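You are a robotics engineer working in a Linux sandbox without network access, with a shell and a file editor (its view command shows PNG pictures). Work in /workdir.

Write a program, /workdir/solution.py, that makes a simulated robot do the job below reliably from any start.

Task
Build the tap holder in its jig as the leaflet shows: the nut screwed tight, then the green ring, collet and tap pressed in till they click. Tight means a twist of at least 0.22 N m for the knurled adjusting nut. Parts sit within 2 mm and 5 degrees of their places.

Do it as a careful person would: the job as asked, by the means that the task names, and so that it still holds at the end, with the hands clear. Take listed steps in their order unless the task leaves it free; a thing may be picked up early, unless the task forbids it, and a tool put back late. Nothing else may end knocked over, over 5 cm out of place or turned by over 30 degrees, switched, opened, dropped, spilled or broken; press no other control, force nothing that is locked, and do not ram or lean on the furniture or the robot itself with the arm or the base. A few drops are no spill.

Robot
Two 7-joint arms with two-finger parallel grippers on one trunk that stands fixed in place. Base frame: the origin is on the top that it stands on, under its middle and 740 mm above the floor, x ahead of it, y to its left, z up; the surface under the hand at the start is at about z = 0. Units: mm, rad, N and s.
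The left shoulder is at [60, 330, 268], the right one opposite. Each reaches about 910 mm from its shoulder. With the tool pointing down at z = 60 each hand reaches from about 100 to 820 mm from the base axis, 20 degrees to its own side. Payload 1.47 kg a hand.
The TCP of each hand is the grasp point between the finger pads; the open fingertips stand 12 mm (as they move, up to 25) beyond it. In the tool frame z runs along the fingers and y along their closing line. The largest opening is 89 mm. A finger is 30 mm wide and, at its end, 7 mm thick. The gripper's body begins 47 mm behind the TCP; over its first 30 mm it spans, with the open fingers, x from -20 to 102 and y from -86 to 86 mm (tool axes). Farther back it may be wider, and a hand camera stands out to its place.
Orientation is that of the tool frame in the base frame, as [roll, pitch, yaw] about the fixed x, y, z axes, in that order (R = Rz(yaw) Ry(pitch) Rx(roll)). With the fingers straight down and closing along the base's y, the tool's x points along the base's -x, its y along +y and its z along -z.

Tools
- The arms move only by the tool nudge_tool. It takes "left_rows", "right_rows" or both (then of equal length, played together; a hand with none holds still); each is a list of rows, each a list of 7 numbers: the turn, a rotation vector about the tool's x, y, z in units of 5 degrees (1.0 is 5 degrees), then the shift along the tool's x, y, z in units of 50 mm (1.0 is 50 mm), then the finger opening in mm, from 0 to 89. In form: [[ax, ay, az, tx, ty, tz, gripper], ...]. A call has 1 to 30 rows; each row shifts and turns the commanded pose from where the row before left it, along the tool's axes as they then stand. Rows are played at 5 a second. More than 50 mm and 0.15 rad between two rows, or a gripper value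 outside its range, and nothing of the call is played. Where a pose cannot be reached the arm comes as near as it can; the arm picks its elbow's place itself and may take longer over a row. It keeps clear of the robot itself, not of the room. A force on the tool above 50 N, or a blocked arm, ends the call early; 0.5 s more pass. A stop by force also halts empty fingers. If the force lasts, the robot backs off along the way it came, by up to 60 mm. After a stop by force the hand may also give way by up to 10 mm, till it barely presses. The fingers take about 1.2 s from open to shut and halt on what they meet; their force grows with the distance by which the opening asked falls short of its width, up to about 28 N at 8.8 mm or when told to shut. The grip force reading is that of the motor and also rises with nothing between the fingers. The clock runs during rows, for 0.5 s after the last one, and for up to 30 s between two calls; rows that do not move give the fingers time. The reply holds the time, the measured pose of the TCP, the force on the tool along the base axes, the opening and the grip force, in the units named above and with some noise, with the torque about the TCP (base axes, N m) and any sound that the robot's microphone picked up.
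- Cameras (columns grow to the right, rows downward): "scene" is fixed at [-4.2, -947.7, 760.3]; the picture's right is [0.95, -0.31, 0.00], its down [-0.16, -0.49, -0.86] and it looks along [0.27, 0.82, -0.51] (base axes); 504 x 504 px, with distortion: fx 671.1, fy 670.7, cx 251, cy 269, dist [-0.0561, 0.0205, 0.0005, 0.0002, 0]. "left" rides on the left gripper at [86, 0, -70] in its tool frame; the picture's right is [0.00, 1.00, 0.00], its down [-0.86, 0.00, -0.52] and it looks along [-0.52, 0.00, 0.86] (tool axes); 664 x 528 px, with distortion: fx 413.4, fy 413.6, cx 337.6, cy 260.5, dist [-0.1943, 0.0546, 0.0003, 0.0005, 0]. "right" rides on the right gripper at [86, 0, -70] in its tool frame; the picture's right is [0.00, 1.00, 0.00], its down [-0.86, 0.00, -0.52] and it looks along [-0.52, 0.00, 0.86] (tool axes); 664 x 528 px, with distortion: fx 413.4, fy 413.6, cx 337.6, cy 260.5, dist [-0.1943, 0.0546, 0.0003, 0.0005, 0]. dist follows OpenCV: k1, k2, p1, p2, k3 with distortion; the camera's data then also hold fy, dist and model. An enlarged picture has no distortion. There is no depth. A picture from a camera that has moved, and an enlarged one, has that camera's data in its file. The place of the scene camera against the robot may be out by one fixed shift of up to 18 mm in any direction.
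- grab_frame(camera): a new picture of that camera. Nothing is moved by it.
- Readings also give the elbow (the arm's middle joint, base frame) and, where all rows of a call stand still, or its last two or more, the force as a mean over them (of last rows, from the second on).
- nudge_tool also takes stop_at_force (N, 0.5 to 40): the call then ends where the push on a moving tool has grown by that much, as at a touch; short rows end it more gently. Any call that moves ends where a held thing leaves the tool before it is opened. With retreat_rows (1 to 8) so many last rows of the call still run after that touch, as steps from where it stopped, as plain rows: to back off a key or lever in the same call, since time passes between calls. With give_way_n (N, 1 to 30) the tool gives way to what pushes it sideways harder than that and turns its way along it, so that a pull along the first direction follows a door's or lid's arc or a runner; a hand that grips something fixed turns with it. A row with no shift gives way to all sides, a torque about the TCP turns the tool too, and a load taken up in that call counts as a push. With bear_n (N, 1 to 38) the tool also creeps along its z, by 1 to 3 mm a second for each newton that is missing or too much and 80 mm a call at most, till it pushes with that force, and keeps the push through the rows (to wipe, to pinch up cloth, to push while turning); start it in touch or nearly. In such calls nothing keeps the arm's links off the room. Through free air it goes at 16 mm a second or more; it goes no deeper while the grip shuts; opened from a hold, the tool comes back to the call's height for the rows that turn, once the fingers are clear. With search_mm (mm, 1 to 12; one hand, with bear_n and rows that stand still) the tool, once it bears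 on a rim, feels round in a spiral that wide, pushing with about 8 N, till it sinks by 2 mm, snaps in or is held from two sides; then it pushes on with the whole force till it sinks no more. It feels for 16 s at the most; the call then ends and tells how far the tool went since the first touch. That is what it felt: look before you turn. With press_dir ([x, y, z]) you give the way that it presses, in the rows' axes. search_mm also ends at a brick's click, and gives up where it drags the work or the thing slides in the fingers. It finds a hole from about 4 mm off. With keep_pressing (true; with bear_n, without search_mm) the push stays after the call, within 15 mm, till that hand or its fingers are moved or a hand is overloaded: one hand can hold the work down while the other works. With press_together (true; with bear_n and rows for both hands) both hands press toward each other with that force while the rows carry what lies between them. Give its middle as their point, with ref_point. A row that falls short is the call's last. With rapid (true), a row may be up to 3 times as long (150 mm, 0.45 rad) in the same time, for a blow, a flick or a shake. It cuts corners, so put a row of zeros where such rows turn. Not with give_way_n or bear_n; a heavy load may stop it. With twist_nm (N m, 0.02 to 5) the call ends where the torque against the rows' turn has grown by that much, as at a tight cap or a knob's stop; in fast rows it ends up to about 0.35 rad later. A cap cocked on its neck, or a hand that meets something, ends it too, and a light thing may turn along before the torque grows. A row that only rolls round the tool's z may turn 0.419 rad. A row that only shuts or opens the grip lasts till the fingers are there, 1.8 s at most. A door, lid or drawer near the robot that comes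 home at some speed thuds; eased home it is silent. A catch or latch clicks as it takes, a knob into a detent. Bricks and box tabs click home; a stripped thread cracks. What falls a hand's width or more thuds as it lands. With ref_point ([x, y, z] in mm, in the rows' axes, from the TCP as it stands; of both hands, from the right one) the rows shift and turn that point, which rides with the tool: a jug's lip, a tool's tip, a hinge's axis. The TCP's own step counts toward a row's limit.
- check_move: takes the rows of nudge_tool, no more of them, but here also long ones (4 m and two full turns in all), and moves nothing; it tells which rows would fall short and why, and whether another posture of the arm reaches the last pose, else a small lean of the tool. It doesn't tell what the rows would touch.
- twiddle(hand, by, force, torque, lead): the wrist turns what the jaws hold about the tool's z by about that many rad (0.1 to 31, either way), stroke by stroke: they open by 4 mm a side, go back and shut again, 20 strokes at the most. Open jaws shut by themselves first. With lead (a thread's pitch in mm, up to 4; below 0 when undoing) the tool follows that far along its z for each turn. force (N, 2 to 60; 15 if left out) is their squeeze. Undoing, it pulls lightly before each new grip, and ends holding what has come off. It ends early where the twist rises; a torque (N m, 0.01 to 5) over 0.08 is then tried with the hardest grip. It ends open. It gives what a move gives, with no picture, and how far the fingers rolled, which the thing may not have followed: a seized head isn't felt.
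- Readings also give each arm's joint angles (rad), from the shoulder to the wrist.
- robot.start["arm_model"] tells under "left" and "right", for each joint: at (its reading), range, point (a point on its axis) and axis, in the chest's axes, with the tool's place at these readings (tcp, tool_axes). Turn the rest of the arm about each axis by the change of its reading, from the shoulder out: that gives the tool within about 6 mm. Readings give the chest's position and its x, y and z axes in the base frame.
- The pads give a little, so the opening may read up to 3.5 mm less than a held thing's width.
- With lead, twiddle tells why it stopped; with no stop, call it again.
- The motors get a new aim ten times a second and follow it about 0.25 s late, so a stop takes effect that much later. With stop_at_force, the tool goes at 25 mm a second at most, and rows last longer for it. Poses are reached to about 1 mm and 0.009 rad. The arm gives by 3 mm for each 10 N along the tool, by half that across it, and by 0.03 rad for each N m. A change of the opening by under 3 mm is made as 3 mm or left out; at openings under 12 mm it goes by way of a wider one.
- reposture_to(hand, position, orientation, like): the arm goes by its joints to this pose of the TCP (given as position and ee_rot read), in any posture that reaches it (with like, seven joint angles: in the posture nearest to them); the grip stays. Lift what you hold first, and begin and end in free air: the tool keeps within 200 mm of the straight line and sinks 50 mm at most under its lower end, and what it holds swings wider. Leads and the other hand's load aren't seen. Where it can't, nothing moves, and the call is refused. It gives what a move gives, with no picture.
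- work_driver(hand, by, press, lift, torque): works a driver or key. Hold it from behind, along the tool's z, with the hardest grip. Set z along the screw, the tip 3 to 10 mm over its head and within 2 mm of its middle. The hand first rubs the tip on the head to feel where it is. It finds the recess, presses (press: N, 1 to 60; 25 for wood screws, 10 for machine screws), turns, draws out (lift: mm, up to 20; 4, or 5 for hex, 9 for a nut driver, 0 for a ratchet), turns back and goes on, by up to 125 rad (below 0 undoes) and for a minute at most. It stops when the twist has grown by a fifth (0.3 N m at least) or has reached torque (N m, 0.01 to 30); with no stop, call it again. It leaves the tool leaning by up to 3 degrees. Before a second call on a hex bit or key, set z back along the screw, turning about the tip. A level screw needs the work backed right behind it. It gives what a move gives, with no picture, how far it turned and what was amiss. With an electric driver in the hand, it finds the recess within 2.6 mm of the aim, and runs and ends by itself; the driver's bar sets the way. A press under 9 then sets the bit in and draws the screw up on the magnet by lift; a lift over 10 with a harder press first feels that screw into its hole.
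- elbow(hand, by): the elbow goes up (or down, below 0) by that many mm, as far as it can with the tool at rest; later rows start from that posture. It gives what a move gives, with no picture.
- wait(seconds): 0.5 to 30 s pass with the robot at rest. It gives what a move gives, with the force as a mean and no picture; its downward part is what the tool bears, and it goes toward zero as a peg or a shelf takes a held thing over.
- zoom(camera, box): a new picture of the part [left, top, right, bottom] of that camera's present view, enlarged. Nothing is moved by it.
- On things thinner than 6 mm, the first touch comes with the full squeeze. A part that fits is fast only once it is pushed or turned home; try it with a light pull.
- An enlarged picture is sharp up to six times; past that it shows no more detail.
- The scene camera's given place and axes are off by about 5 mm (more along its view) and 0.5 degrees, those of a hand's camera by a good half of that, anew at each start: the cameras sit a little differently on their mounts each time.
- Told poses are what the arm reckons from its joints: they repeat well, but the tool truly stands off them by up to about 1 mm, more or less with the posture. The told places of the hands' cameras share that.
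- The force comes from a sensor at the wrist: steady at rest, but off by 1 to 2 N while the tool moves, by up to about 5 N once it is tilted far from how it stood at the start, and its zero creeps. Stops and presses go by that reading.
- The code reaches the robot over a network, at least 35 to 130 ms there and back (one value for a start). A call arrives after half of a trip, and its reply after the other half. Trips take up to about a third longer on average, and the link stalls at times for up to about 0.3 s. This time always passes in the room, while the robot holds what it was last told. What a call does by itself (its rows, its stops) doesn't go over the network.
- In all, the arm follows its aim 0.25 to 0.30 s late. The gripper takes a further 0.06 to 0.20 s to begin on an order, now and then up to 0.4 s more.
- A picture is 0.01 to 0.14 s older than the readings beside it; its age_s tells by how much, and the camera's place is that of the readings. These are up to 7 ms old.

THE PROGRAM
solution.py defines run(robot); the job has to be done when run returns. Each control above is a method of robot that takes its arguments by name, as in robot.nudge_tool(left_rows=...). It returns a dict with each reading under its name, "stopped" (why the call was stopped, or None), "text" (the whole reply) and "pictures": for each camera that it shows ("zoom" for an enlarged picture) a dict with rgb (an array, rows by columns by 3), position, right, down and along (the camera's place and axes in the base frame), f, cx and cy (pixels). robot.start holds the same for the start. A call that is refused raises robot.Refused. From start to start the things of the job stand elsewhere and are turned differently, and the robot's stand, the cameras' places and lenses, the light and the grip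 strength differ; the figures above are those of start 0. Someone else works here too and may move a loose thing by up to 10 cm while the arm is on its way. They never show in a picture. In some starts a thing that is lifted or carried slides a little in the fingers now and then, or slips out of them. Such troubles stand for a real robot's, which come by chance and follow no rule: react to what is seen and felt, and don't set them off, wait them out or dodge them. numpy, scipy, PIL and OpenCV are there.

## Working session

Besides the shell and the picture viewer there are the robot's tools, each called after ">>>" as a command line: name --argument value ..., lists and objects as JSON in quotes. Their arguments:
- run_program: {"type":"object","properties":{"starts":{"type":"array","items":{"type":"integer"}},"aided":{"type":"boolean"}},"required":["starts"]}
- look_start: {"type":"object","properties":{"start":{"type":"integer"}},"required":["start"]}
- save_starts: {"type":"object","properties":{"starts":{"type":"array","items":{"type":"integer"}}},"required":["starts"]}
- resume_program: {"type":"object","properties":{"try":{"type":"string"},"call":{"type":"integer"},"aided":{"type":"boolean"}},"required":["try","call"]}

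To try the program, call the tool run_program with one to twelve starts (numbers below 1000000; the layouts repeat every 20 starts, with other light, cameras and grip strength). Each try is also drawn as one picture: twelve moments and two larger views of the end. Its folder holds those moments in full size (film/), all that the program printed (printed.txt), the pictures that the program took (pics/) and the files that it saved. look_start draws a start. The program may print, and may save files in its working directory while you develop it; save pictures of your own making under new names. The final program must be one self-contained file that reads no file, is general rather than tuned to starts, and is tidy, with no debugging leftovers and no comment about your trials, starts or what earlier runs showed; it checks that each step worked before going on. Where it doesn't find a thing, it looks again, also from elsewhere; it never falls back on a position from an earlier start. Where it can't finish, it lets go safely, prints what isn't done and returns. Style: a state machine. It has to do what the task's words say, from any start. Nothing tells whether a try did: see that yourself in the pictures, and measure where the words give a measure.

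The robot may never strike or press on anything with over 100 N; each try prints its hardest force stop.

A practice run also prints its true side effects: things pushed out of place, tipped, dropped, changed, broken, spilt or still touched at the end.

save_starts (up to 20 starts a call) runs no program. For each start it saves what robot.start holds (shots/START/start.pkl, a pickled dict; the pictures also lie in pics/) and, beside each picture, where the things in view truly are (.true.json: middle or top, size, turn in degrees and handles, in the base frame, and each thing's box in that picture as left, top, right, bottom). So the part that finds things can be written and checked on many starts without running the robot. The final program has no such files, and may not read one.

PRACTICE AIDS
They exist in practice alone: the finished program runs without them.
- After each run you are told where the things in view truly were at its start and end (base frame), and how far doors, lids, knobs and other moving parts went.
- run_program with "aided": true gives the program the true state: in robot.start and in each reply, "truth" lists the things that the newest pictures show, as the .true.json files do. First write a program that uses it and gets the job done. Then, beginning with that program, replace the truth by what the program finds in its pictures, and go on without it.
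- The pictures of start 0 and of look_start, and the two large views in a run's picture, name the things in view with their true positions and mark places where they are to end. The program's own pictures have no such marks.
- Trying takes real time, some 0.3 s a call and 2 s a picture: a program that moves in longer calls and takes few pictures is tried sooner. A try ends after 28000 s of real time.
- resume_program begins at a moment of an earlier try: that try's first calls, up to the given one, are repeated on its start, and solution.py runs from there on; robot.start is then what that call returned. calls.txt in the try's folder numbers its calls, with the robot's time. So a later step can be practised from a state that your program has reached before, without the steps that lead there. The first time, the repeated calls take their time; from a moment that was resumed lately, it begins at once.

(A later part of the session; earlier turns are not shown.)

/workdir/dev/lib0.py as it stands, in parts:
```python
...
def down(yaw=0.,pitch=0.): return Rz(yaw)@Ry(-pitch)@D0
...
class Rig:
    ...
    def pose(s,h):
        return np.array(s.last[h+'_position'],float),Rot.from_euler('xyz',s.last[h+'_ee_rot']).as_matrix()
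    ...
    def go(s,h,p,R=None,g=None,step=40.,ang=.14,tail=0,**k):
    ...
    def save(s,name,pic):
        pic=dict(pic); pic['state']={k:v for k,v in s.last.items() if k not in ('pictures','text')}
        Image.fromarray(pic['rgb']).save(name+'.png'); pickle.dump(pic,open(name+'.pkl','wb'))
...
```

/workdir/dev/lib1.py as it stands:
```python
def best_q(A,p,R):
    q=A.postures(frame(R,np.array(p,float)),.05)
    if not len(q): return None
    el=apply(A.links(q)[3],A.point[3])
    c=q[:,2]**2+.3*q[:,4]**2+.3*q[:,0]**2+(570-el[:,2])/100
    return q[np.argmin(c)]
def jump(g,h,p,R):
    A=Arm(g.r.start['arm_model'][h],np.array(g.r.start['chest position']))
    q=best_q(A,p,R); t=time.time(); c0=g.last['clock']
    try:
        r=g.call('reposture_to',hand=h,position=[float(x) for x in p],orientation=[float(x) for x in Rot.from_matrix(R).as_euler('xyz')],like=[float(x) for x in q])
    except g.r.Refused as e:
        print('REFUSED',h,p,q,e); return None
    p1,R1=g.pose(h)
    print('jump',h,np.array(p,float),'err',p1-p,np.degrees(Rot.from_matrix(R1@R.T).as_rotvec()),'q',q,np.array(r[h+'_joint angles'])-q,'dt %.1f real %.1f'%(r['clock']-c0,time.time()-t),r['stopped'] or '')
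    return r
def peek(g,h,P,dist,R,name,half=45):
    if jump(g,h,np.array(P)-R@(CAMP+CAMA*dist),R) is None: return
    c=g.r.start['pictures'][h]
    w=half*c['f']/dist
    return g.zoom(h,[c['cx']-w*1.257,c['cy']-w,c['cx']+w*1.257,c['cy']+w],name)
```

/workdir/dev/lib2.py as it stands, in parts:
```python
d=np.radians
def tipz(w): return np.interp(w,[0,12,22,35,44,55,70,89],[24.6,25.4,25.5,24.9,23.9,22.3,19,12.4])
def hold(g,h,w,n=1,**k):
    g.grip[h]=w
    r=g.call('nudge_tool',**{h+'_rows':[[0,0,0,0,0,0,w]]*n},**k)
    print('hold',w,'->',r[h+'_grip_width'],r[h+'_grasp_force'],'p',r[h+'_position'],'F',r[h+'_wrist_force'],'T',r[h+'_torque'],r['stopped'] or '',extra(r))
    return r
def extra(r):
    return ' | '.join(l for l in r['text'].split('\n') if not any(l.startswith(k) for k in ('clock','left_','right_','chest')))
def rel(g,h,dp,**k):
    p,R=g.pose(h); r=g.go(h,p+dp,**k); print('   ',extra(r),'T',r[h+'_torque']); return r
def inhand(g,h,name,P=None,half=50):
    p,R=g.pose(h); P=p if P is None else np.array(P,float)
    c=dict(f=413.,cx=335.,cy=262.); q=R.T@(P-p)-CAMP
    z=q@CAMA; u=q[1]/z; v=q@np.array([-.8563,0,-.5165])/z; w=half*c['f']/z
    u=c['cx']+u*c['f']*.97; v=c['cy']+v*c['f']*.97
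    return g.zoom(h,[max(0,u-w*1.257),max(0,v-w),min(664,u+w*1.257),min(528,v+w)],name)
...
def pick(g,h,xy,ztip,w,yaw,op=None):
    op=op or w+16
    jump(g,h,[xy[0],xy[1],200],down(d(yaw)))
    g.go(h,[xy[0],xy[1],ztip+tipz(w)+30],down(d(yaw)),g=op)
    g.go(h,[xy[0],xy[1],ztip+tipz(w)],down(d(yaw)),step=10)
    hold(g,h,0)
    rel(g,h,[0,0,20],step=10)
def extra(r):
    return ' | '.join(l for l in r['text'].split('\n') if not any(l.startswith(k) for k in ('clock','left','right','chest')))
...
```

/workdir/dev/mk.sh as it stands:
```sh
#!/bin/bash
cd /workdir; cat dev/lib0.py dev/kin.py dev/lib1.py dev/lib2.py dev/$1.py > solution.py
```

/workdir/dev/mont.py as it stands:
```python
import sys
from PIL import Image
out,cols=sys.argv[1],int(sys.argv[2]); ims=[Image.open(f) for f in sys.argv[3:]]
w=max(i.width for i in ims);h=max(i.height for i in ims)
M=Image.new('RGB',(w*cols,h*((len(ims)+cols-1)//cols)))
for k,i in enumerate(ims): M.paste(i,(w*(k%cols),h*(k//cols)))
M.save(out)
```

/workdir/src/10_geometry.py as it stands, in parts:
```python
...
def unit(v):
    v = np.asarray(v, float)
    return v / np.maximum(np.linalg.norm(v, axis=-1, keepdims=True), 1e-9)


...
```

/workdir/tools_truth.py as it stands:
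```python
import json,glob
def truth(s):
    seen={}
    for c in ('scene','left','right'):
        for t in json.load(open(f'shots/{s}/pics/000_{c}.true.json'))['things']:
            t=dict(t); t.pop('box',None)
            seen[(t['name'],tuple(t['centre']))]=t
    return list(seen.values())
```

View /workdir/view/a.png

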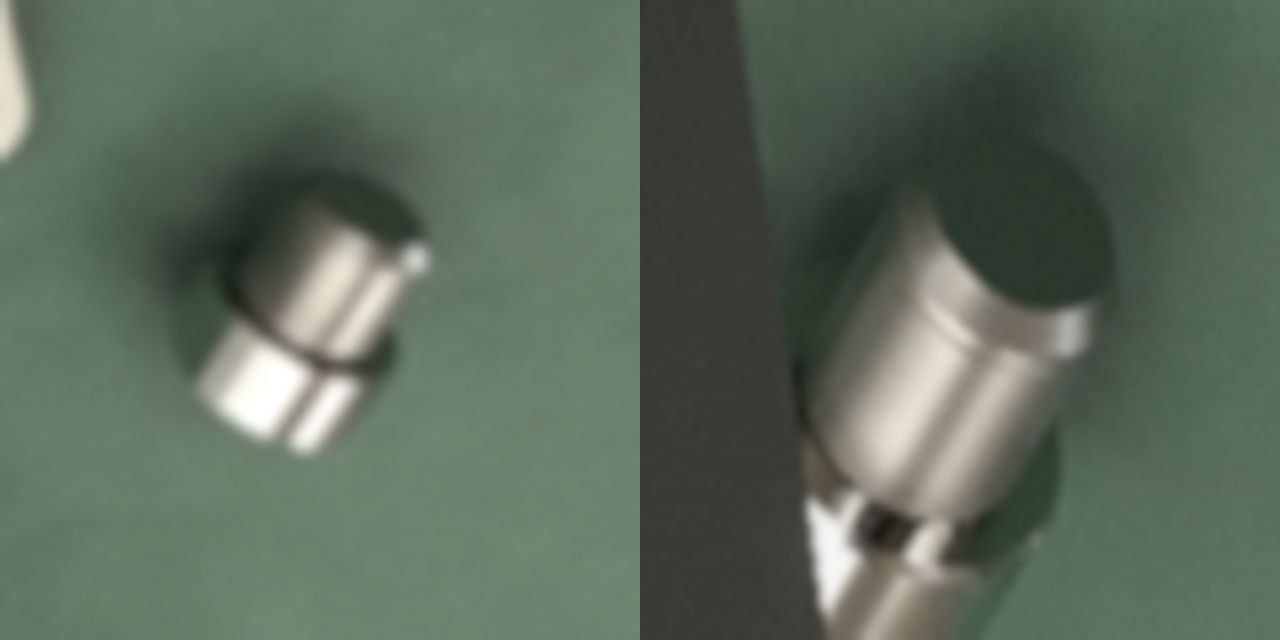

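```bash
cd /workdir && cat >> dev/lib2.py <<'EOF'
def toolR(z,x):
    z=unit(z); x=unit(np.array(x,float)-z*(np.array(x)@z)); return np.c_[x,np.cross(z,x),z]
def press(g,h,ztop,w,name):
    hold(g,h,w)
    g.go(h,[349.8,0,ztop+tipz(w)+8],down(d(270)))
    r=rel(g,h,[0,0,-15],step=1.5,stop_at_force=3)
    print(name,'top',g.pose(h)[0][2]-tipz(w))
    for f in (10,20,30,38):
        r=hold(g,h,w,6,bear_n=f)
        print('bear',f,'top',g.pose(h)[0][2]-tipz(w),r.get(h+'_mean force'))
        if r.get('heard'): print('HEARD',r['heard']); break
    rel(g,h,[0,0,10],step=5)
    r=rel(g,h,[0,0,-15],step=1.5,stop_at_force=3)
    print(name,'top after',g.pose(h)[0][2]-tipz(w))
    rel(g,h,[0,0,30]); hold(g,h,60)
    inhand(g,h,name+'_done',[350,0,ztop-10],half=50)
EOF
cat > dev/e10.py <<'EOF'
def run(robot):
    g=Rig(robot); h='right'; g.grip[h]=50
    rel(g,h,[0,0,80])
    a=np.array([np.cos(d(175)),np.sin(d(175)),0]); head=np.array([211,17,11.2])+8.6*a
    pick(g,h,head[:2],2,22,175,op=44)
    g.go(h,[head[0],head[1],170]); inhand(g,h,'c_held',g.pose(h)[0]-[0,0,20],half=40)
    g.go(h,[430,-100,170],down(d(270))); g.go(h,[430,-100,35]); g.go(h,[430,-100,27.8],step=2); hold(g,h,40)
    rel(g,h,[0,0,60]); inhand(g,h,'c_laid',[430,-100,11],half=40)
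    a=np.array([0,-1.,0]); head=np.array([430,-100,11.2]); Zv=np.array([0,0,1.])
    p=d(55); R=toolR(-(np.sin(p)*a+np.cos(p)*Zv),Zv)
    corner=head+a*6.; corner[2]=1.5
    tcp=corner+R@[15.5,0,-25.5]
    g.go(h,tcp+[0,0,70],R); inhand(g,h,'c_appr',head,half=40)
    g.go(h,tcp-R[:,2]*25,R); g.go(h,tcp,R,step=8); hold(g,h,0)
    p0,R0=g.pose(h); bottom=R0.T@(head-a*23.1-p0); ax=R0.T@a; up=R0.T@Zv
    rel(g,h,[0,0,20],step=10); rel(g,h,[0,0,130]); inhand(g,h,'c_held2',g.pose(h)[0]+g.pose(h)[1][:,2]*20,half=40)
    B=np.c_[ax,up,np.cross(ax,up)]; W=np.c_[Zv,[0,1,0],np.cross(Zv,[0,1,0])]; R=W@B.T
    g.go(h,np.array([349.8,0,150])-R@bottom,R)
    g.go(h,np.array([349.8,0,116])-R@bottom,R); inhand(g,h,'c_hover',[350,0,115],half=40)
    r=rel(g,h,[0,0,-20],step=2,stop_at_force=4)
    p0,R0=g.pose(h); print('collet bottom',p0+R0@bottom); inhand(g,h,'c_in',[350,0,115],half=40)
    hold(g,h,40); rel(g,h,-R[:,2]*50); inhand(g,h,'c_rel',[350,0,115],half=40)
    g.go(h,[350,0,200],down(d(270)))
    press(g,h,130,0,'collet')
    rel(g,h,[0,0,60])
    pick(g,h,(349.3,-278),65,11.6,270,op=30)
    rel(g,h,[0,0,150]); inhand(g,h,'t_held',g.pose(h)[0]-[0,0,40],half=60)
    zt=tipz(11.6)+55
    g.go(h,[349.8,0,150+zt]); g.go(h,[349.8,0,128+zt]); inhand(g,h,'t_hover',[350,0,125],half=40)
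    r=rel(g,h,[0,0,-40],step=2,stop_at_force=4); print('tap bottom',g.pose(h)[0][2]-zt); top=g.pose(h)[0][2]-zt+85
    inhand(g,h,'t_in',[350,0,125],half=40)
    hold(g,h,30); rel(g,h,[0,0,50])
    press(g,h,top,0,'tap')
EOF
dev/mk.sh e10
```

```text
(no output)
```

>>> resume_program --try "013_start8" --call 212

```text
start 8: the program ran to its end; ended at 371 s after 70 calls; force stops 0; side effects: none; picture: runs/014_start8/film.png
truly, at the start (base frame, mm): holder body middle [425.0, 207.0, 48.0], turned -4.0 degrees; friction disc middle [286.0, 269.0, 22.0], turned -73.0 degrees; drive ring middle [236.0, 174.0, 25.0], turned -73.0 degrees; friction disc middle [213.0, 247.0, 22.0], turned -73.0 degrees; pressure plate middle [264.0, -213.0, 23.0], turned -82.0 degrees; wave spring middle [308.0, 197.0, 23.0], turned -73.0 degrees; wave spring middle [274.0, -288.0, 23.0], turned -82.0 degrees; slip washer middle [331.0, 124.0, 22.0], turned -73.0 degrees; knurled adjusting nut middle [254.0, -137.0, 26.0], turned -82.0 degrees; size ring middle [446.0, -295.0, 5.0], turned -156.0 degrees; tap collet middle [211.0, 17.0, 11.0], turned -14.0 degrees; machine tap middle [350.0, -278.0, 53.0], turned -82.0 degrees; leaflet middle [590.0, 92.0, 133.0], turned -92.0 degrees; fittings board middle [302.0, -208.0, 16.0], turned -82.0 degrees; ring board middle [272.0, 185.0, 13.0], turned -73.0 degrees; tap box middle [670.0, -420.0, 11.0], turned -86.0 degrees
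truly, at the end (base frame, mm): holder body middle [350.0, -1.0, 63.0], turned -90.0 degrees; drive ring middle [350.0, 0.0, 62.0], turned -72.0 degrees; pressure plate middle [349.0, -1.0, 73.0], turned -83.0 degrees; wave spring middle [350.0, -1.0, 83.0], turned -74.0 degrees; wave spring middle [349.0, -1.0, 78.0], turned -94.0 degrees; slip washer middle [350.0, -1.0, 87.0], turned -73.0 degrees; knurled adjusting nut middle [264.0, -144.0, 26.0], turned -82.0 degrees; size ring middle [350.0, -1.0, 106.0], turned -161.0 degrees; tap collet middle [350.0, 5.0, 118.0], turned 66.0 degrees; machine tap middle [398.0, -101.0, 6.0], turned 24.0 degrees; leaflet middle [590.0, 92.0, 133.0], turned -92.0 degrees; ring board middle [272.0, 185.0, 13.0], turned -73.0 degrees; fittings board middle [301.0, -208.0, 16.0], turned -83.0 degrees
, -0.5, -0.2] w 11.2 t 350.5
go right [349.8    0.   208.37] err [ 0.   -0.1   1.83] [-0.11 -0.   -0.11] F [-0.1, -0.9, 2.2] w 11.2 t 351.3
STOP stopped in row 3 (right hand): the force on the tool changed by as much as was asked; the commanded pose now lies on the row's line, as far along as the tool got
go right [349.8  -0.1 170.2] err [-0.1 -0.5 39.6] [0.   0.06 0.  ] F [-0.2, -0.4, 1.0] w 11.2 t 352.7
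    stopped in row 3 (right hand): the force on the tool changed by as much as was asked; the commanded pose now lies on the row's line, as far along as the tool got T [-0.02, 0.03, 0.01]
tap bottom 129.42666666666668
hold 30 -> 30.1 0.1 p [349.8, -0.6, 209.8] F [-0.1, -0.1, 0.3] T [0.01, -0.01, 0.0]  
go right [349.8  -0.6 259.8] err [0.1 0.  0.3] [ 0.11 -0.06 -0.  ] F [0.1, -0.2, 0.1] w 30.1 t 355.1
     T [0.03, 0.03, -0.01]
hold 0 -> 0.0 22.0 p [350.1, -0.5, 260.4] F [0.1, 0.0, -0.2] T [0.01, 0.03, -0.01]  
go right [349.8    0.   247.03] err [-0.5   0.3  -0.33] [ 0.    0.03 -0.05] F [0.0, -0.1, 0.6] w 0.0 t 357.2
go right [349.3   0.3 231.7] err [ 0.3 -0.1 -0.7] [ 0.11 -0.    0.  ] F [0.1, -0.4, 0.4] w 0.0 t 359.8
     T [0.06, 0.01, 0.0]
tap top 206.4
hold 0 -> 0.0 21.9 p [349.8, 0.4, 207.2] F [-0.1, -0.1, 0.4] T [0.01, -0.01, 0.0]  
bear 10 top 182.6 [0.21, -0.11, 0.27]
hold 0 -> 0.0 22.1 p [349.7, 0.2, 170.6] F [-0.1, -0.1, 0.6] T [0.01, -0.01, 0.01]  
bear 20 top 146.0 [0.13, 0.12, 0.31]
hold 0 -> 0.0 22.0 p [353.6, 9.4, 158.9] F [-2.4, 6.9, 25.7] T [0.46, 0.11, -0.01]  
bear 30 top 134.3 [-0.91, 1.78, 14.13]
hold 0 -> 0.0 22.0 p [354.1, 13.2, 157.3] F [-4.0, 9.5, 37.2] T [0.53, 0.26, -0.03]  
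bear 38 top 132.70000000000002 [-3.91, 9.81, 35.01]
go right [354.1  13.2 167.3] err [-0.5 -3.  -8.8] [-0.4   0.17 -0.11] F [-0.6, 7.9, 24.3] w 0.0 t 367.8
     T [0.48, 0.13, 0.03]
STOP stopped in row 3 (right hand): the force on the tool changed by as much as was asked; the commanded pose now lies on the row's line, as far along as the tool got
go right [353.6  10.2 143.5] err [ 0.1  0.9 15.7] [0.29 0.06 0.  ] F [-0.5, 0.7, 2.2] w 0.0 t 368.8
    stopped in row 3 (right hand): the force on the tool changed by as much as was asked; the commanded pose now lies on the row's line, as far along as the tool got T [0.0, -0.01, 0.01]
tap top after 134.6
go right [353.7  11.1 189.2] err [-0.6 -1.3 -0.7] [-0.29 -0.06 -0.  ] F [-0.2, -0.4, 0.0] w 0.0 t 369.6
     T [0.05, -0.02, 0.0]
hold 60 -> 59.5 0.1 p [353.3, 9.9, 188.5] F [0.1, -0.1, 0.5] T [0.02, 0.03, 0.0]
```

```bash
cd /workdir && r=runs/014_start8; python dev/mont.py view/a.png 3 $r/c_held.png $r/c_laid.png $r/c_appr.png $r/c_held2.png $r/c_hover.png $r/c_in.png $r/c_rel.png $r/collet_done.png $r/t_held.png; grep -E "^(hold|coll|bear|STOP|HEARD)" $r/printed.txt | head -24 | cut -c1-130
```

```text
hold 0 -> 22.4 28.3 p [202.6, 17.6, 27.0] F [0.0, -0.2, 0.6] T [0.0, 0.04, 0.02]  
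hold 40 -> 39.9 0.1 p [429.7, -99.9, 28.2] F [-0.2, -0.2, 0.4] T [0.03, 0.0, 0.03]  
hold 0 -> 22.0 28.1 p [430.5, -118.5, 28.5] F [0.3, -0.2, 0.3] T [-0.01, -0.02, 0.01]  
STOP stopped in row 4 (right hand): the force on the tool changed by as much as was asked; the commanded pose now lies on the row'
collet bottom [348.84   0.59 111.81]
hold 40 -> 39.9 0.1 p [349.7, 18.1, 153.5] F [-0.2, 0.0, 0.1] T [0.01, -0.02, 0.03]  
hold 0 -> 0.0 21.8 p [350.3, 0.1, 199.8] F [-0.1, 0.0, 0.3] T [0.0, -0.01, 0.01]  
STOP stopped in row 4 (right hand): the force on the tool changed by as much as was asked; the commanded pose now lies on the row'
collet top 135.70000000000002
hold 0 -> 0.0 22.3 p [350.5, 2.4, 160.7] F [-1.7, -0.9, 12.1] T [0.12, 0.01, 0.02]  
bear 10 top 136.1 [-1.08, -0.63, 9.1]
hold 0 -> 0.0 21.9 p [352.4, 5.5, 159.8] F [-0.7, 1.8, 19.8] T [0.25, 0.01, 0.0]  
bear 20 top 135.20000000000002 [-0.69, 0.59, 17.82]
hold 0 -> 0.0 22.0 p [354.4, 11.5, 158.0] F [0.4, 10.5, 27.8] T [0.59, 0.01, -0.01]  
bear 30 top 133.4 [-0.2, 6.71, 26.02]
hold 0 -> 0.0 22.0 p [359.3, 12.1, 157.5] F [4.9, 8.0, 37.6] T [0.45, 0.01, -0.1]  
bear 38 top 132.9 [3.39, 8.81, 35.47]
STOP stopped in row 3 (right hand): the force on the tool changed by as much as was asked; the commanded pose now lies on the row'
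collet top after 134.0
hold 60 -> 59.5 0.1 p [355.1, 11.4, 187.4] F [-0.2, 0.0, 0.3] T [0.0, -0.02, 0.0]  
hold 0 -> 11.2 27.9 p [348.4, -278.2, 89.6] F [1.0, 0.0, 0.5] T [0.02, 0.0, 0.0]  
STOP stopped in row 3 (right hand): the force on the tool changed by as much as was asked; the commanded pose now lies on the row'
hold 30 -> 30.1 0.1 p [349.8, -0.6, 209.8] F [-0.1, -0.1, 0.3] T [0.01, -0.01, 0.0]  
hold 0 -> 0.0 22.0 p [350.1, -0.5, 260.4] F [0.1, 0.0, -0.2] T [0.01, 0.03, -0.01]  
```

View /workdir/view/a.png

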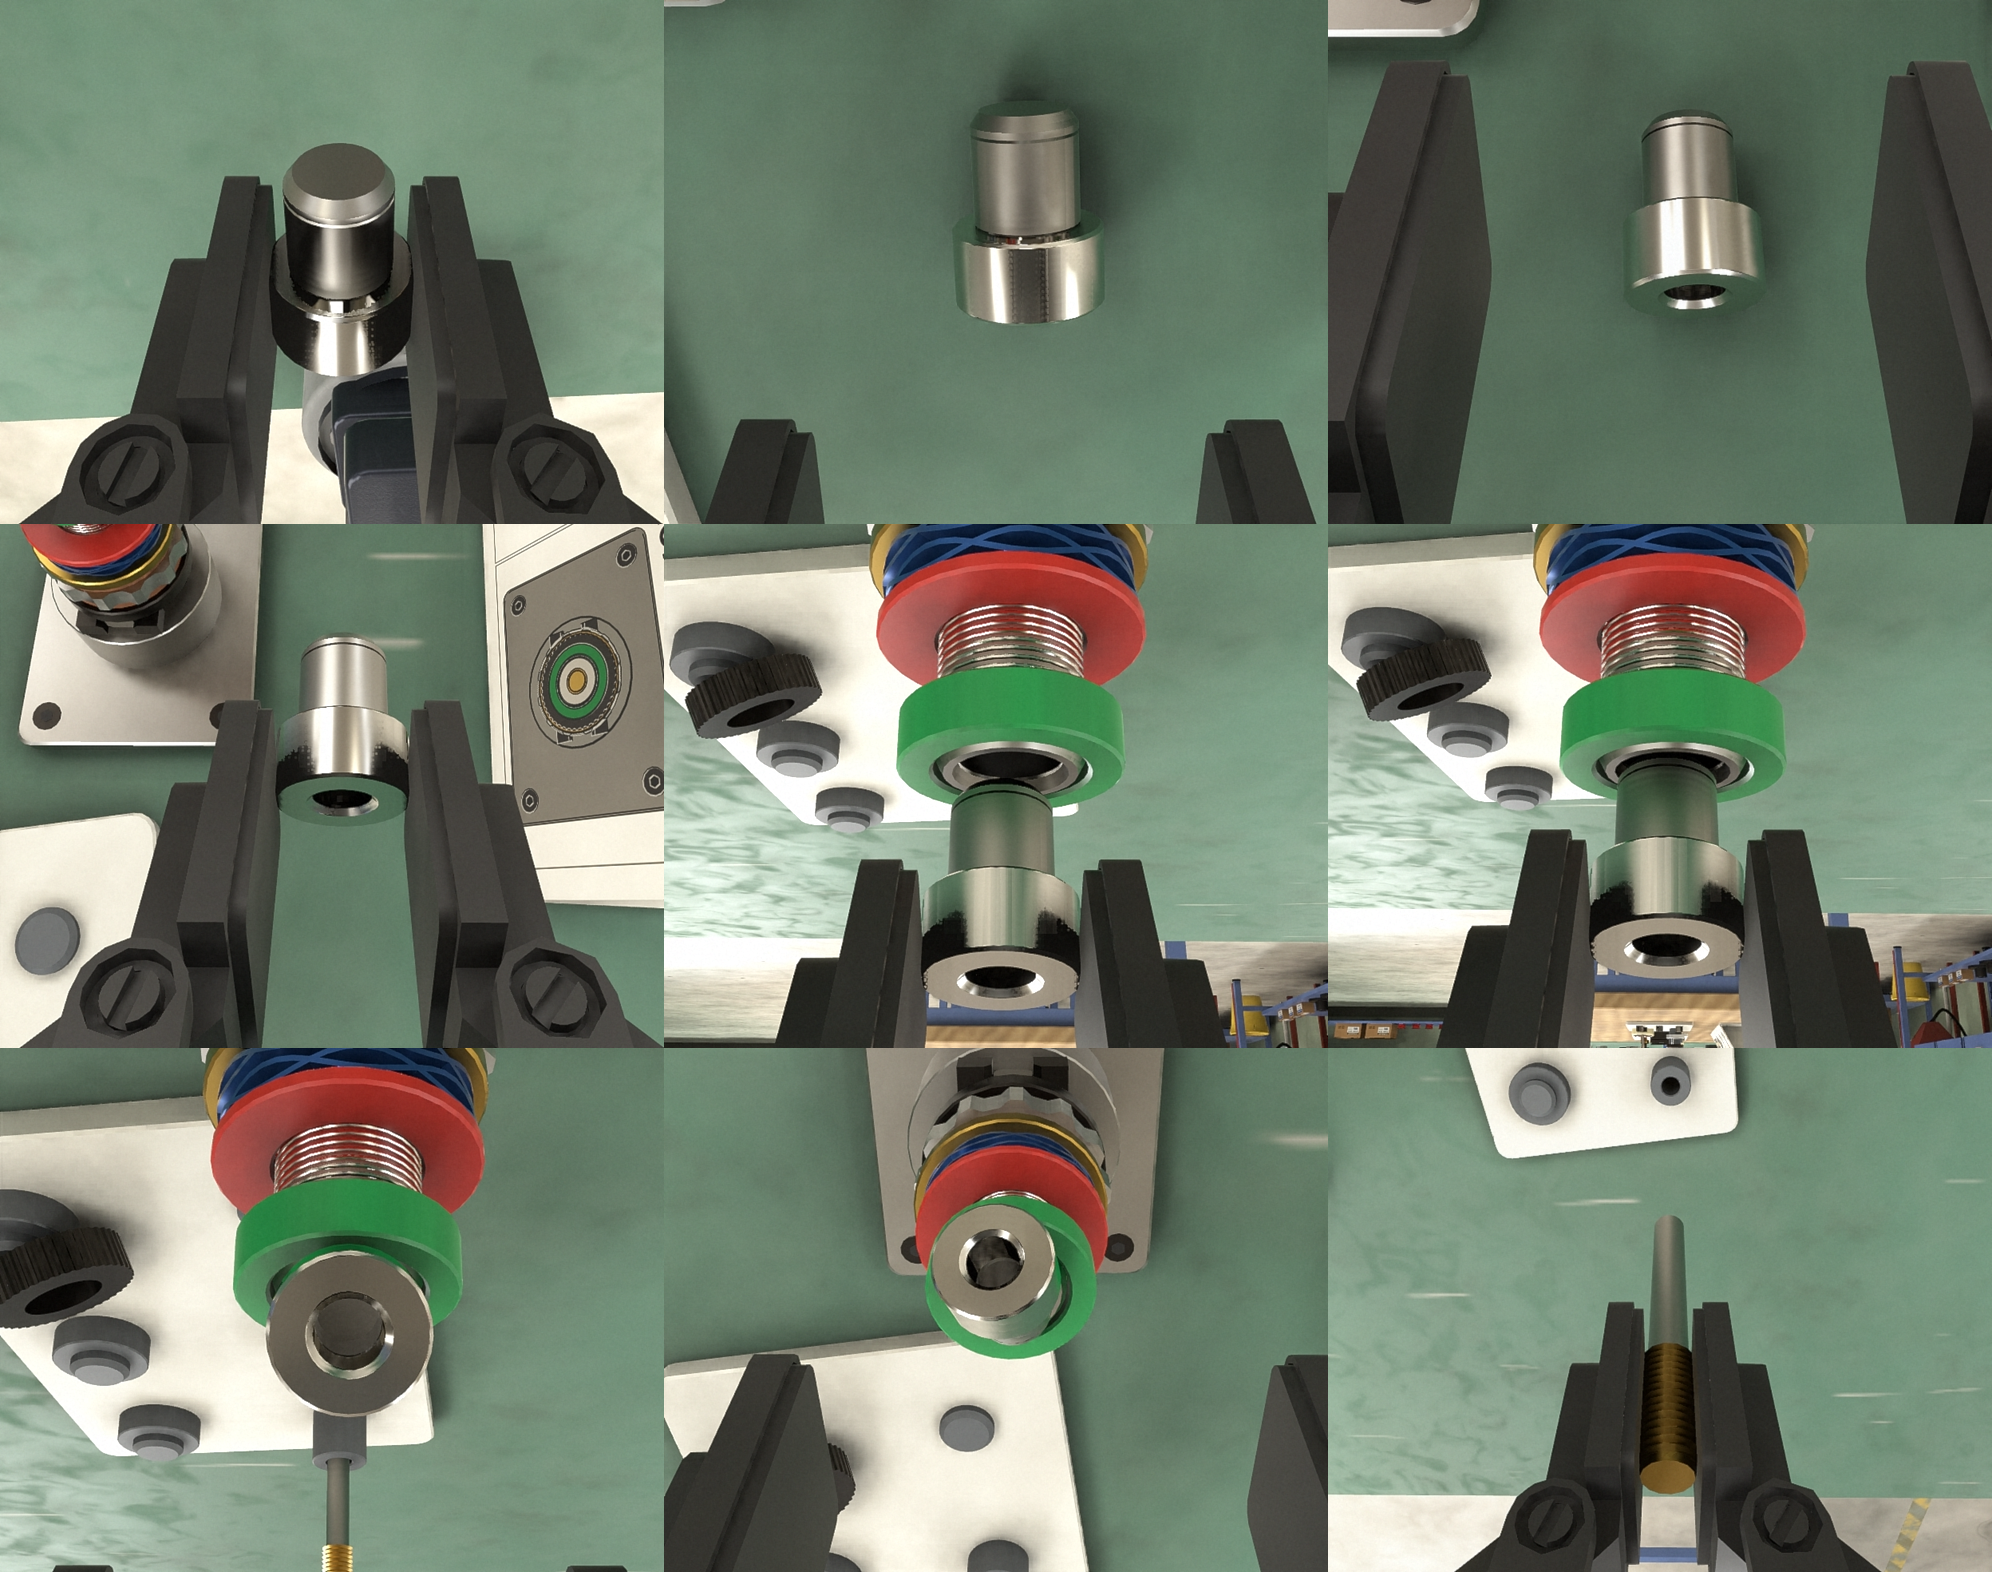

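```bash
cd /workdir && sed -n 213,240p runs/014_start8/calls.txt | tr '\n' ';'; cat > dev/e11.py <<'EOF'
def run(robot):
    g=Rig(robot); h='right'; g.grip[h]=0
    P,R=g.pose(h); dn=[float(x) for x in R.T@[0,0,-1]]
    k=0
    for off,kw in (((0,0),dict(give_way_n=2)),((0,0),{}),((1.5,0),dict(give_way_n=2)),((-1.5,0),dict(give_way_n=2)),((0,1.5),dict(give_way_n=2)),((0,-1.5),dict(give_way_n=2)),((0,3),dict(search_mm=5))):
        g.go(h,P+[off[0],off[1],0],R); 
        print('=====',off,kw)
        r=rel(g,h,[0,0,-20],step=1.5,stop_at_force=2)
        print('touch at',g.pose(h)[0]-P)
        for j in range(1 if 'search_mm' in kw else 2):
            try: r=hold(g,h,0,8,bear_n=7,press_dir=dn,**kw)
            except robot.Refused as e: print('REF',e)
            p,R1=g.pose(h); print('now',p-P,np.degrees(Rot.from_matrix(R1@R.T).as_rotvec()),r.get(h+'_mean force'),extra(r))
        inhand(g,h,'c%d'%k,[350,0,115],half=40); k+=1
        rel(g,h,[0,0,P[2]-g.pose(h)[0][2]+3],step=3)
EOF
dev/mk.sh e11
```

```text
213 285.5 s nudge_tool;214 288.5 s reposture_to;215 289.8 s nudge_tool;216 291.2 s nudge_tool;217 292.6 s nudge_tool;218 293.5 s nudge_tool;219 294.9 s nudge_tool;220 294.9 s zoom;221 298.3 s nudge_tool;222 299.6 s nudge_tool;223 301.0 s nudge_tool;224 302.1 s nudge_tool;225 303.3 s nudge_tool;226 303.3 s zoom;227 305.7 s nudge_tool;228 305.7 s zoom;229 307.1 s nudge_tool;230 308.4 s nudge_tool;231 309.8 s nudge_tool;232 310.8 s nudge_tool;233 312.1 s nudge_tool;234 312.1 s zoom;235 315.3 s nudge_tool;236 316.1 s nudge_tool;237 316.1 s zoom;238 317.7 s nudge_tool;239 317.8 s zoom;240 319.3 s nudge_tool;
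```

>>> resume_program --try "014_start8" --call 237

```text
start 8: the program ran to its end; ended at 377 s after 41 calls; force stops 0; side effects: cl collet is still touched; picture: runs/015_start8/film.png
truly, at the start (base frame, mm): holder body middle [425.0, 207.0, 48.0], turned -4.0 degrees; friction disc middle [286.0, 269.0, 22.0], turned -73.0 degrees; drive ring middle [236.0, 174.0, 25.0], turned -73.0 degrees; friction disc middle [213.0, 247.0, 22.0], turned -73.0 degrees; pressure plate middle [264.0, -213.0, 23.0], turned -82.0 degrees; wave spring middle [308.0, 197.0, 23.0], turned -73.0 degrees; wave spring middle [274.0, -288.0, 23.0], turned -82.0 degrees; slip washer middle [331.0, 124.0, 22.0], turned -73.0 degrees; knurled adjusting nut middle [254.0, -137.0, 26.0], turned -82.0 degrees; size ring middle [446.0, -295.0, 5.0], turned -156.0 degrees; tap collet middle [211.0, 17.0, 11.0], turned -14.0 degrees; machine tap middle [350.0, -278.0, 53.0], turned -82.0 degrees; leaflet middle [590.0, 92.0, 133.0], turned -92.0 degrees; fittings board middle [302.0, -208.0, 16.0], turned -82.0 degrees; ring board middle [272.0, 185.0, 13.0], turned -73.0 degrees; tap box middle [670.0, -420.0, 11.0], turned -86.0 degrees
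truly, at the end (base frame, mm): holder body middle [350.0, -1.0, 63.0], turned -90.0 degrees; friction disc middle [350.0, -1.0, 55.0], turned -72.0 degrees; drive ring middle [350.0, 0.0, 62.0], turned -72.0 degrees; friction disc middle [349.0, -1.0, 68.0], turned -70.0 degrees; pressure plate middle [349.0, -1.0, 73.0], turned -83.0 degrees; wave spring middle [350.0, -1.0, 83.0], turned -73.0 degrees; wave spring middle [349.0, -1.0, 78.0], turned -93.0 degrees; slip washer middle [350.0, -1.0, 87.0], turned -73.0 degrees; knurled adjusting nut middle [264.0, -144.0, 26.0], turned -82.0 degrees; size ring middle [350.0, -1.0, 106.0], turned -160.0 degrees; tap collet middle [350.0, 5.0, 138.0], turned 70.0 degrees; machine tap middle [349.0, -278.0, 53.0], turned -83.0 degrees; ring board middle [272.0, 185.0, 13.0], turned -73.0 degrees; leaflet middle [590.0, 92.0, 133.0], turned -92.0 degrees; fittings board middle [302.0, -208.0, 16.0], turned -82.0 degrees
    0.09  0.05] F [-0.3, 0.0, 0.0] w 22.0 t 356.9
     T [0.01, -0.02, 0.05]
go right [349.   16.6 157.6] err [ 0.1 -0.3  0.3] [-0.06  0.23  0.01] F [-0.1, 0.1, 0.6] w 22.0 t 357.6
===== (0, -1.5) {'give_way_n': 2}
STOP stopped in row 5 (right hand): the force on the tool changed by as much as was asked; the commanded pose now lies on the row's line, as far along as the tool got
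go right [349.1  16.3 137.9] err [ 0.6  0.7 15.2] [0. 0. 0.] F [-0.2, 0.2, 0.9] w 22.0 t 359.4
    stopped in row 5 (right hand): the force on the tool changed by as much as was asked; the commanded pose now lies on the row's line, as far along as the tool got T [0.0, -0.02, 0.03]
touch at [ 0.7 -1.1 -4.5]
hold 0 -> 22.0 27.8 p [349.6, 17.5, 152.9] F [-0.4, 1.0, 6.2] T [-0.11, -0.02, 0.04]  
now [ 0.6 -0.6 -4.7] [-0.06  0.14  0.07] [0.2, 0.56, 6.05] 
hold 0 -> 22.0 27.5 p [349.7, 17.5, 152.8] F [-0.2, 1.2, 6.3] T [-0.09, 0.0, 0.02]  
now [ 0.7 -0.6 -4.8] [-0.06  0.14  0.07] [-0.44, 1.03, 6.76] 
go right [349.7  17.5 160.6] err [-0.6 -1.5 -3.2] [-0.    0.09 -0.07] F [-0.8, -0.8, 0.0] w 22.0 t 365.1
     T [0.1, -0.07, 0.06]
go right [349.   21.1 157.6] err [-0.4  0.1 -0.3] [-0.46 -0.1  -0.05] F [-0.2, -0.1, 0.3] w 22.0 t 365.9
===== (0, 3) {'search_mm': 5}
STOP stopped in row 7 (right hand): the force on the tool changed by as much as was asked; the commanded pose now lies on the row's line, as far along as the tool got
go right [348.6  21.2 137.3] err [ 1.   0.5 13.8] [0. 0. 0.] F [0.5, 0.3, 0.6] w 22.0 t 367.8
    stopped in row 7 (right hand): the force on the tool changed by as much as was asked; the commanded pose now lies on the row's line, as far along as the tool got T [0.06, -0.01, 0.02]
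touch at [ 0.6  3.6 -6.5]
hold 0 -> 22.0 27.6 p [349.8, 29.2, 141.6] F [-0.1, 0.7, 1.5] T [0.03, -0.04, 0.05] stopped in row 8 (right hand): it sank and bears again, or is held from two sides; the commanded pose is now the measured one the right tool went since the first touch: [0.1, 6.7, -8.7] | stopped in row 8 (right hand): it sank and bears again, or is held from two sides; the commanded pose is now the measured one
now [  0.8  11.1 -16. ] [-2.46 -0.12  0.53] [0.69, 2.3, 6.1] the right tool went since the first touch: [0.1, 6.7, -8.7] | stopped in row 8 (right hand): it sank and bears again, or is held from two sides; the commanded pose is now the measured one
go right [349.8  29.2 160.6] err [ 0.5 -0.3 -0.1] [0.11 0.   0.06] F [-0.3, 0.0, 0.0] w 22.0 t 376.6
     T [0.02, -0.03, 0.03]
```

```bash
cd /workdir && r=runs/015_start8; python dev/mont.py view/a.png 4 $r/c[0-6].png; python -c "
from PIL import Image
i=Image.open('view/a.png'); i.resize((i.width*3//5,i.height*3//5)).save('view/a.png')"; grep -E "^(===|touch|now|REF)" $r/printed.txt | cut -c1-260
```

```text
===== (0, 0) {'give_way_n': 2}
touch at [ 0.6  0.1 -4.1]
now [ 0.6  1.5 -4.8] [-0.23  0.23  0.01] [-0.24, 0.96, 6.2] 
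now [ 0.9  1.8 -5. ] [-0.35  0.32  0.05] [0.01, 1.53, 6.84] 
===== (0, 0) {}
touch at [ 0.7  0.9 -4.7]
now [ 0.6  1.8 -5.1] [-0.06 -0.23 -0.06] [0.36, 0.73, 6.14] 
now [ 0.8  2.4 -5.7] [-0.06 -0.23 -0.06] [-0.08, 1.16, 6.95] 
===== (1.5, 0) {'give_way_n': 2}
touch at [ 1.7 -0.1 -4.6]
now [ 1.8  1.5 -5.2] [-0.34 -0.1  -0.05] [-0.98, 0.77, 6.31] 
now [ 1.8  1.5 -5.2] [-0.34 -0.   -0.  ] [-0.58, 1.18, 6.74] 
===== (-1.5, 0) {'give_way_n': 2}
touch at [-1.4  0.4 -3.7]
now [-1.1  0.9 -4. ] [-0.4 -0.  -0. ] [-0.41, -0.08, 6.06] 
now [-1.   1.1 -4. ] [-0.4 -0.  -0. ] [-0.34, 0.73, 6.78] 
===== (0, 1.5) {'give_way_n': 2}
touch at [ 0.2  2.2 -5.2]
now [ 0.7  3.5 -6.6] [-0.4  -0.28  0.08] [0.81, 1.26, 5.87] 
now [ 0.8  3.8 -6.8] [-0.46 -0.19  0.02] [0.42, 2.01, 6.56] 
===== (0, -1.5) {'give_way_n': 2}
touch at [ 0.7 -1.1 -4.5]
now [ 0.6 -0.6 -4.7] [-0.06  0.14  0.07] [0.2, 0.56, 6.05] 
now [ 0.7 -0.6 -4.8] [-0.06  0.14  0.07] [-0.44, 1.03, 6.76] 
===== (0, 3) {'search_mm': 5}
touch at [ 0.6  3.6 -6.5]
now [  0.8  11.1 -16. ] [-2.46 -0.12  0.53] [0.69, 2.3, 6.1] the right tool went since the first touch: [0.1, 6.7, -8.7] | stopped in row 8 (right hand): it sank and bears again, or is held from two sides; the commanded pose is now the measured one
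```

View /workdir/view/a.png

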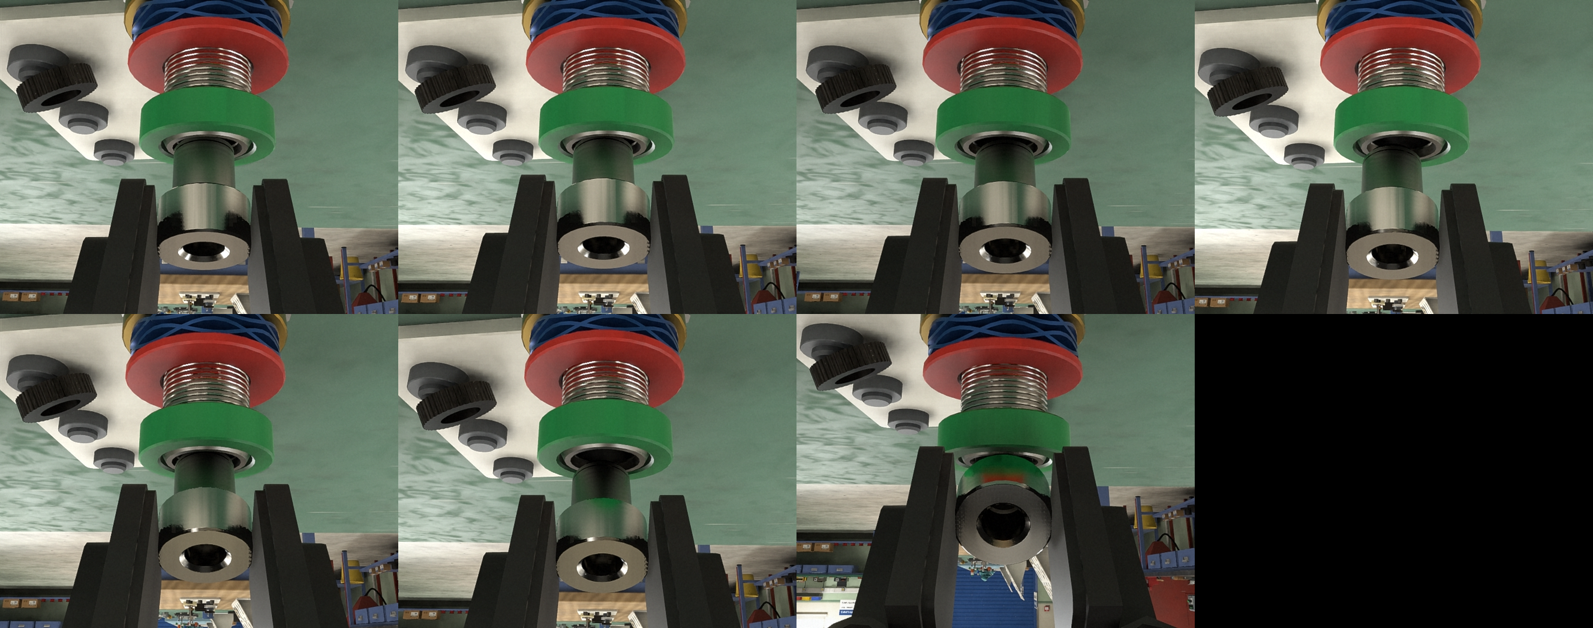

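```bash
cd /workdir && python - <<'EOF'
import pickle,numpy as np
np.set_printoptions(precision=2,suppress=True,linewidth=200)
s=pickle.load(open('shots/8/start.pkl','rb'))
for h in ('left','right'):
    m=s['arm_model'][h]; print(np.array(m['range']).T); print(np.array(m['point']).T); 
print({k:v for k,v in s['pictures']['left'].items() if k!='rgb'})
from tools_truth import truth
import collections
R=collections.defaultdict(list)
for k in range(20):
    for t in truth(k): R[t['name']].append(t['centre']+[t['tilt']])
for n,v in R.items(): v=np.array(v); print(n,len(v),v.min(0),v.max(0))
for k in (0,7): print([t for t in truth(k) if t['name']=='holder body'])
EOF
```

```text
[[-3.05 -2.02 -3.05 -0.05 -3.05 -1.66 -3.05]
 [ 3.05  2.06  3.05  3.16  3.05  3.11  3.05]]
[[ 60.   60.   20.   65.9 374.4 374.4 441.3]
 [330.  330.  363.8 340.1 176.3 176.3 140.1]
 [  0.    0.  288.3 297.5 261.  261.  164.1]]
[[-3.05 -2.02 -3.05 -0.05 -3.05 -1.66 -3.05]
 [ 3.05  2.06  3.05  3.16  3.05  3.11  3.05]]
[[  60.    60.    22.1   66.6  349.3  349.3  405.7]
 [-330.  -330.  -500.2 -481.6 -273.9 -273.9 -222.8]
 [   0.     0.   235.5  256.1  240.3  240.3  143.4]]
{'position': array([354.9, 140.8, 352.3]), 'right': array([-0.,  1.,  0.]), 'down': array([0.86, 0.  , 0.52]), 'along': array([ 0.52,  0.  , -0.86]), 'f': 413.4, 'cx': 337.6, 'cy': 260.5, 'fy': 413.6, 'dist': array([-0.19,  0.05,  0.  ,  0.  ,  0.  ]), 'model': 'radial', 'age_s': 0.042}
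holder body 19 [ 121. -136.   22.    0.] [489. 388.  48. 103.]
friction disc 40 [158. 170.  22.   0.] [431. 395.  22.   0.]
drive ring 20 [173.  96.  25.   0.] [355. 304.  25.   0.]
pressure plate 20 [ 184. -330.   23.    0.] [ 440. -139.   23.    0.]
wave spring 37 [ 178. -406.   23.    0.] [438. 320.  23.   0.]
slip washer 20 [226.  37.  22.   0.] [430. 246.  22.   0.]
knurled adjusting nut 20 [ 167. -254.   26.    0.] [441. -68.  26.   0.]
size ring 19 [ 218. -403.    5.    0.] [486.  59.  15.  32.]
tap collet 19 [ 175. -431.   10.   77.] [456.  17.  21.  90.]
machine tap 20 [ 254. -407.   53.    0.] [ 514. -233.   53.    0.]
fittings board 19 [ 222. -330.   16.    0.] [ 478. -153.   16.    0.]
leaflet 20 [494. -76. 133.   0.] [648. 279. 133.   0.]
ring board 19 [216. 112.  13.   0.] [393. 312.  13.   0.]
screw carton 1 [680. 660.  30.   0.] [680. 660.  30.   0.]
tap box 15 [ 620. -530.   11.    0.] [ 715. -370.   11.    0.]
[{'name': 'holder body', 'centre': [489.0, 120.0, 24.0], 'size': [49.0, 49.0, 96.0], 'yaw': 89.0, 'tilt': 90, 'foot_top_z': [-5.0, 53.0]}]
[{'name': 'holder body', 'centre': [486.0, 84.0, 22.0], 'size': [49.0, 49.0, 96.0], 'yaw': -64.0, 'tilt': 103, 'foot_top_z': [-20.0, 64.0]}]
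```

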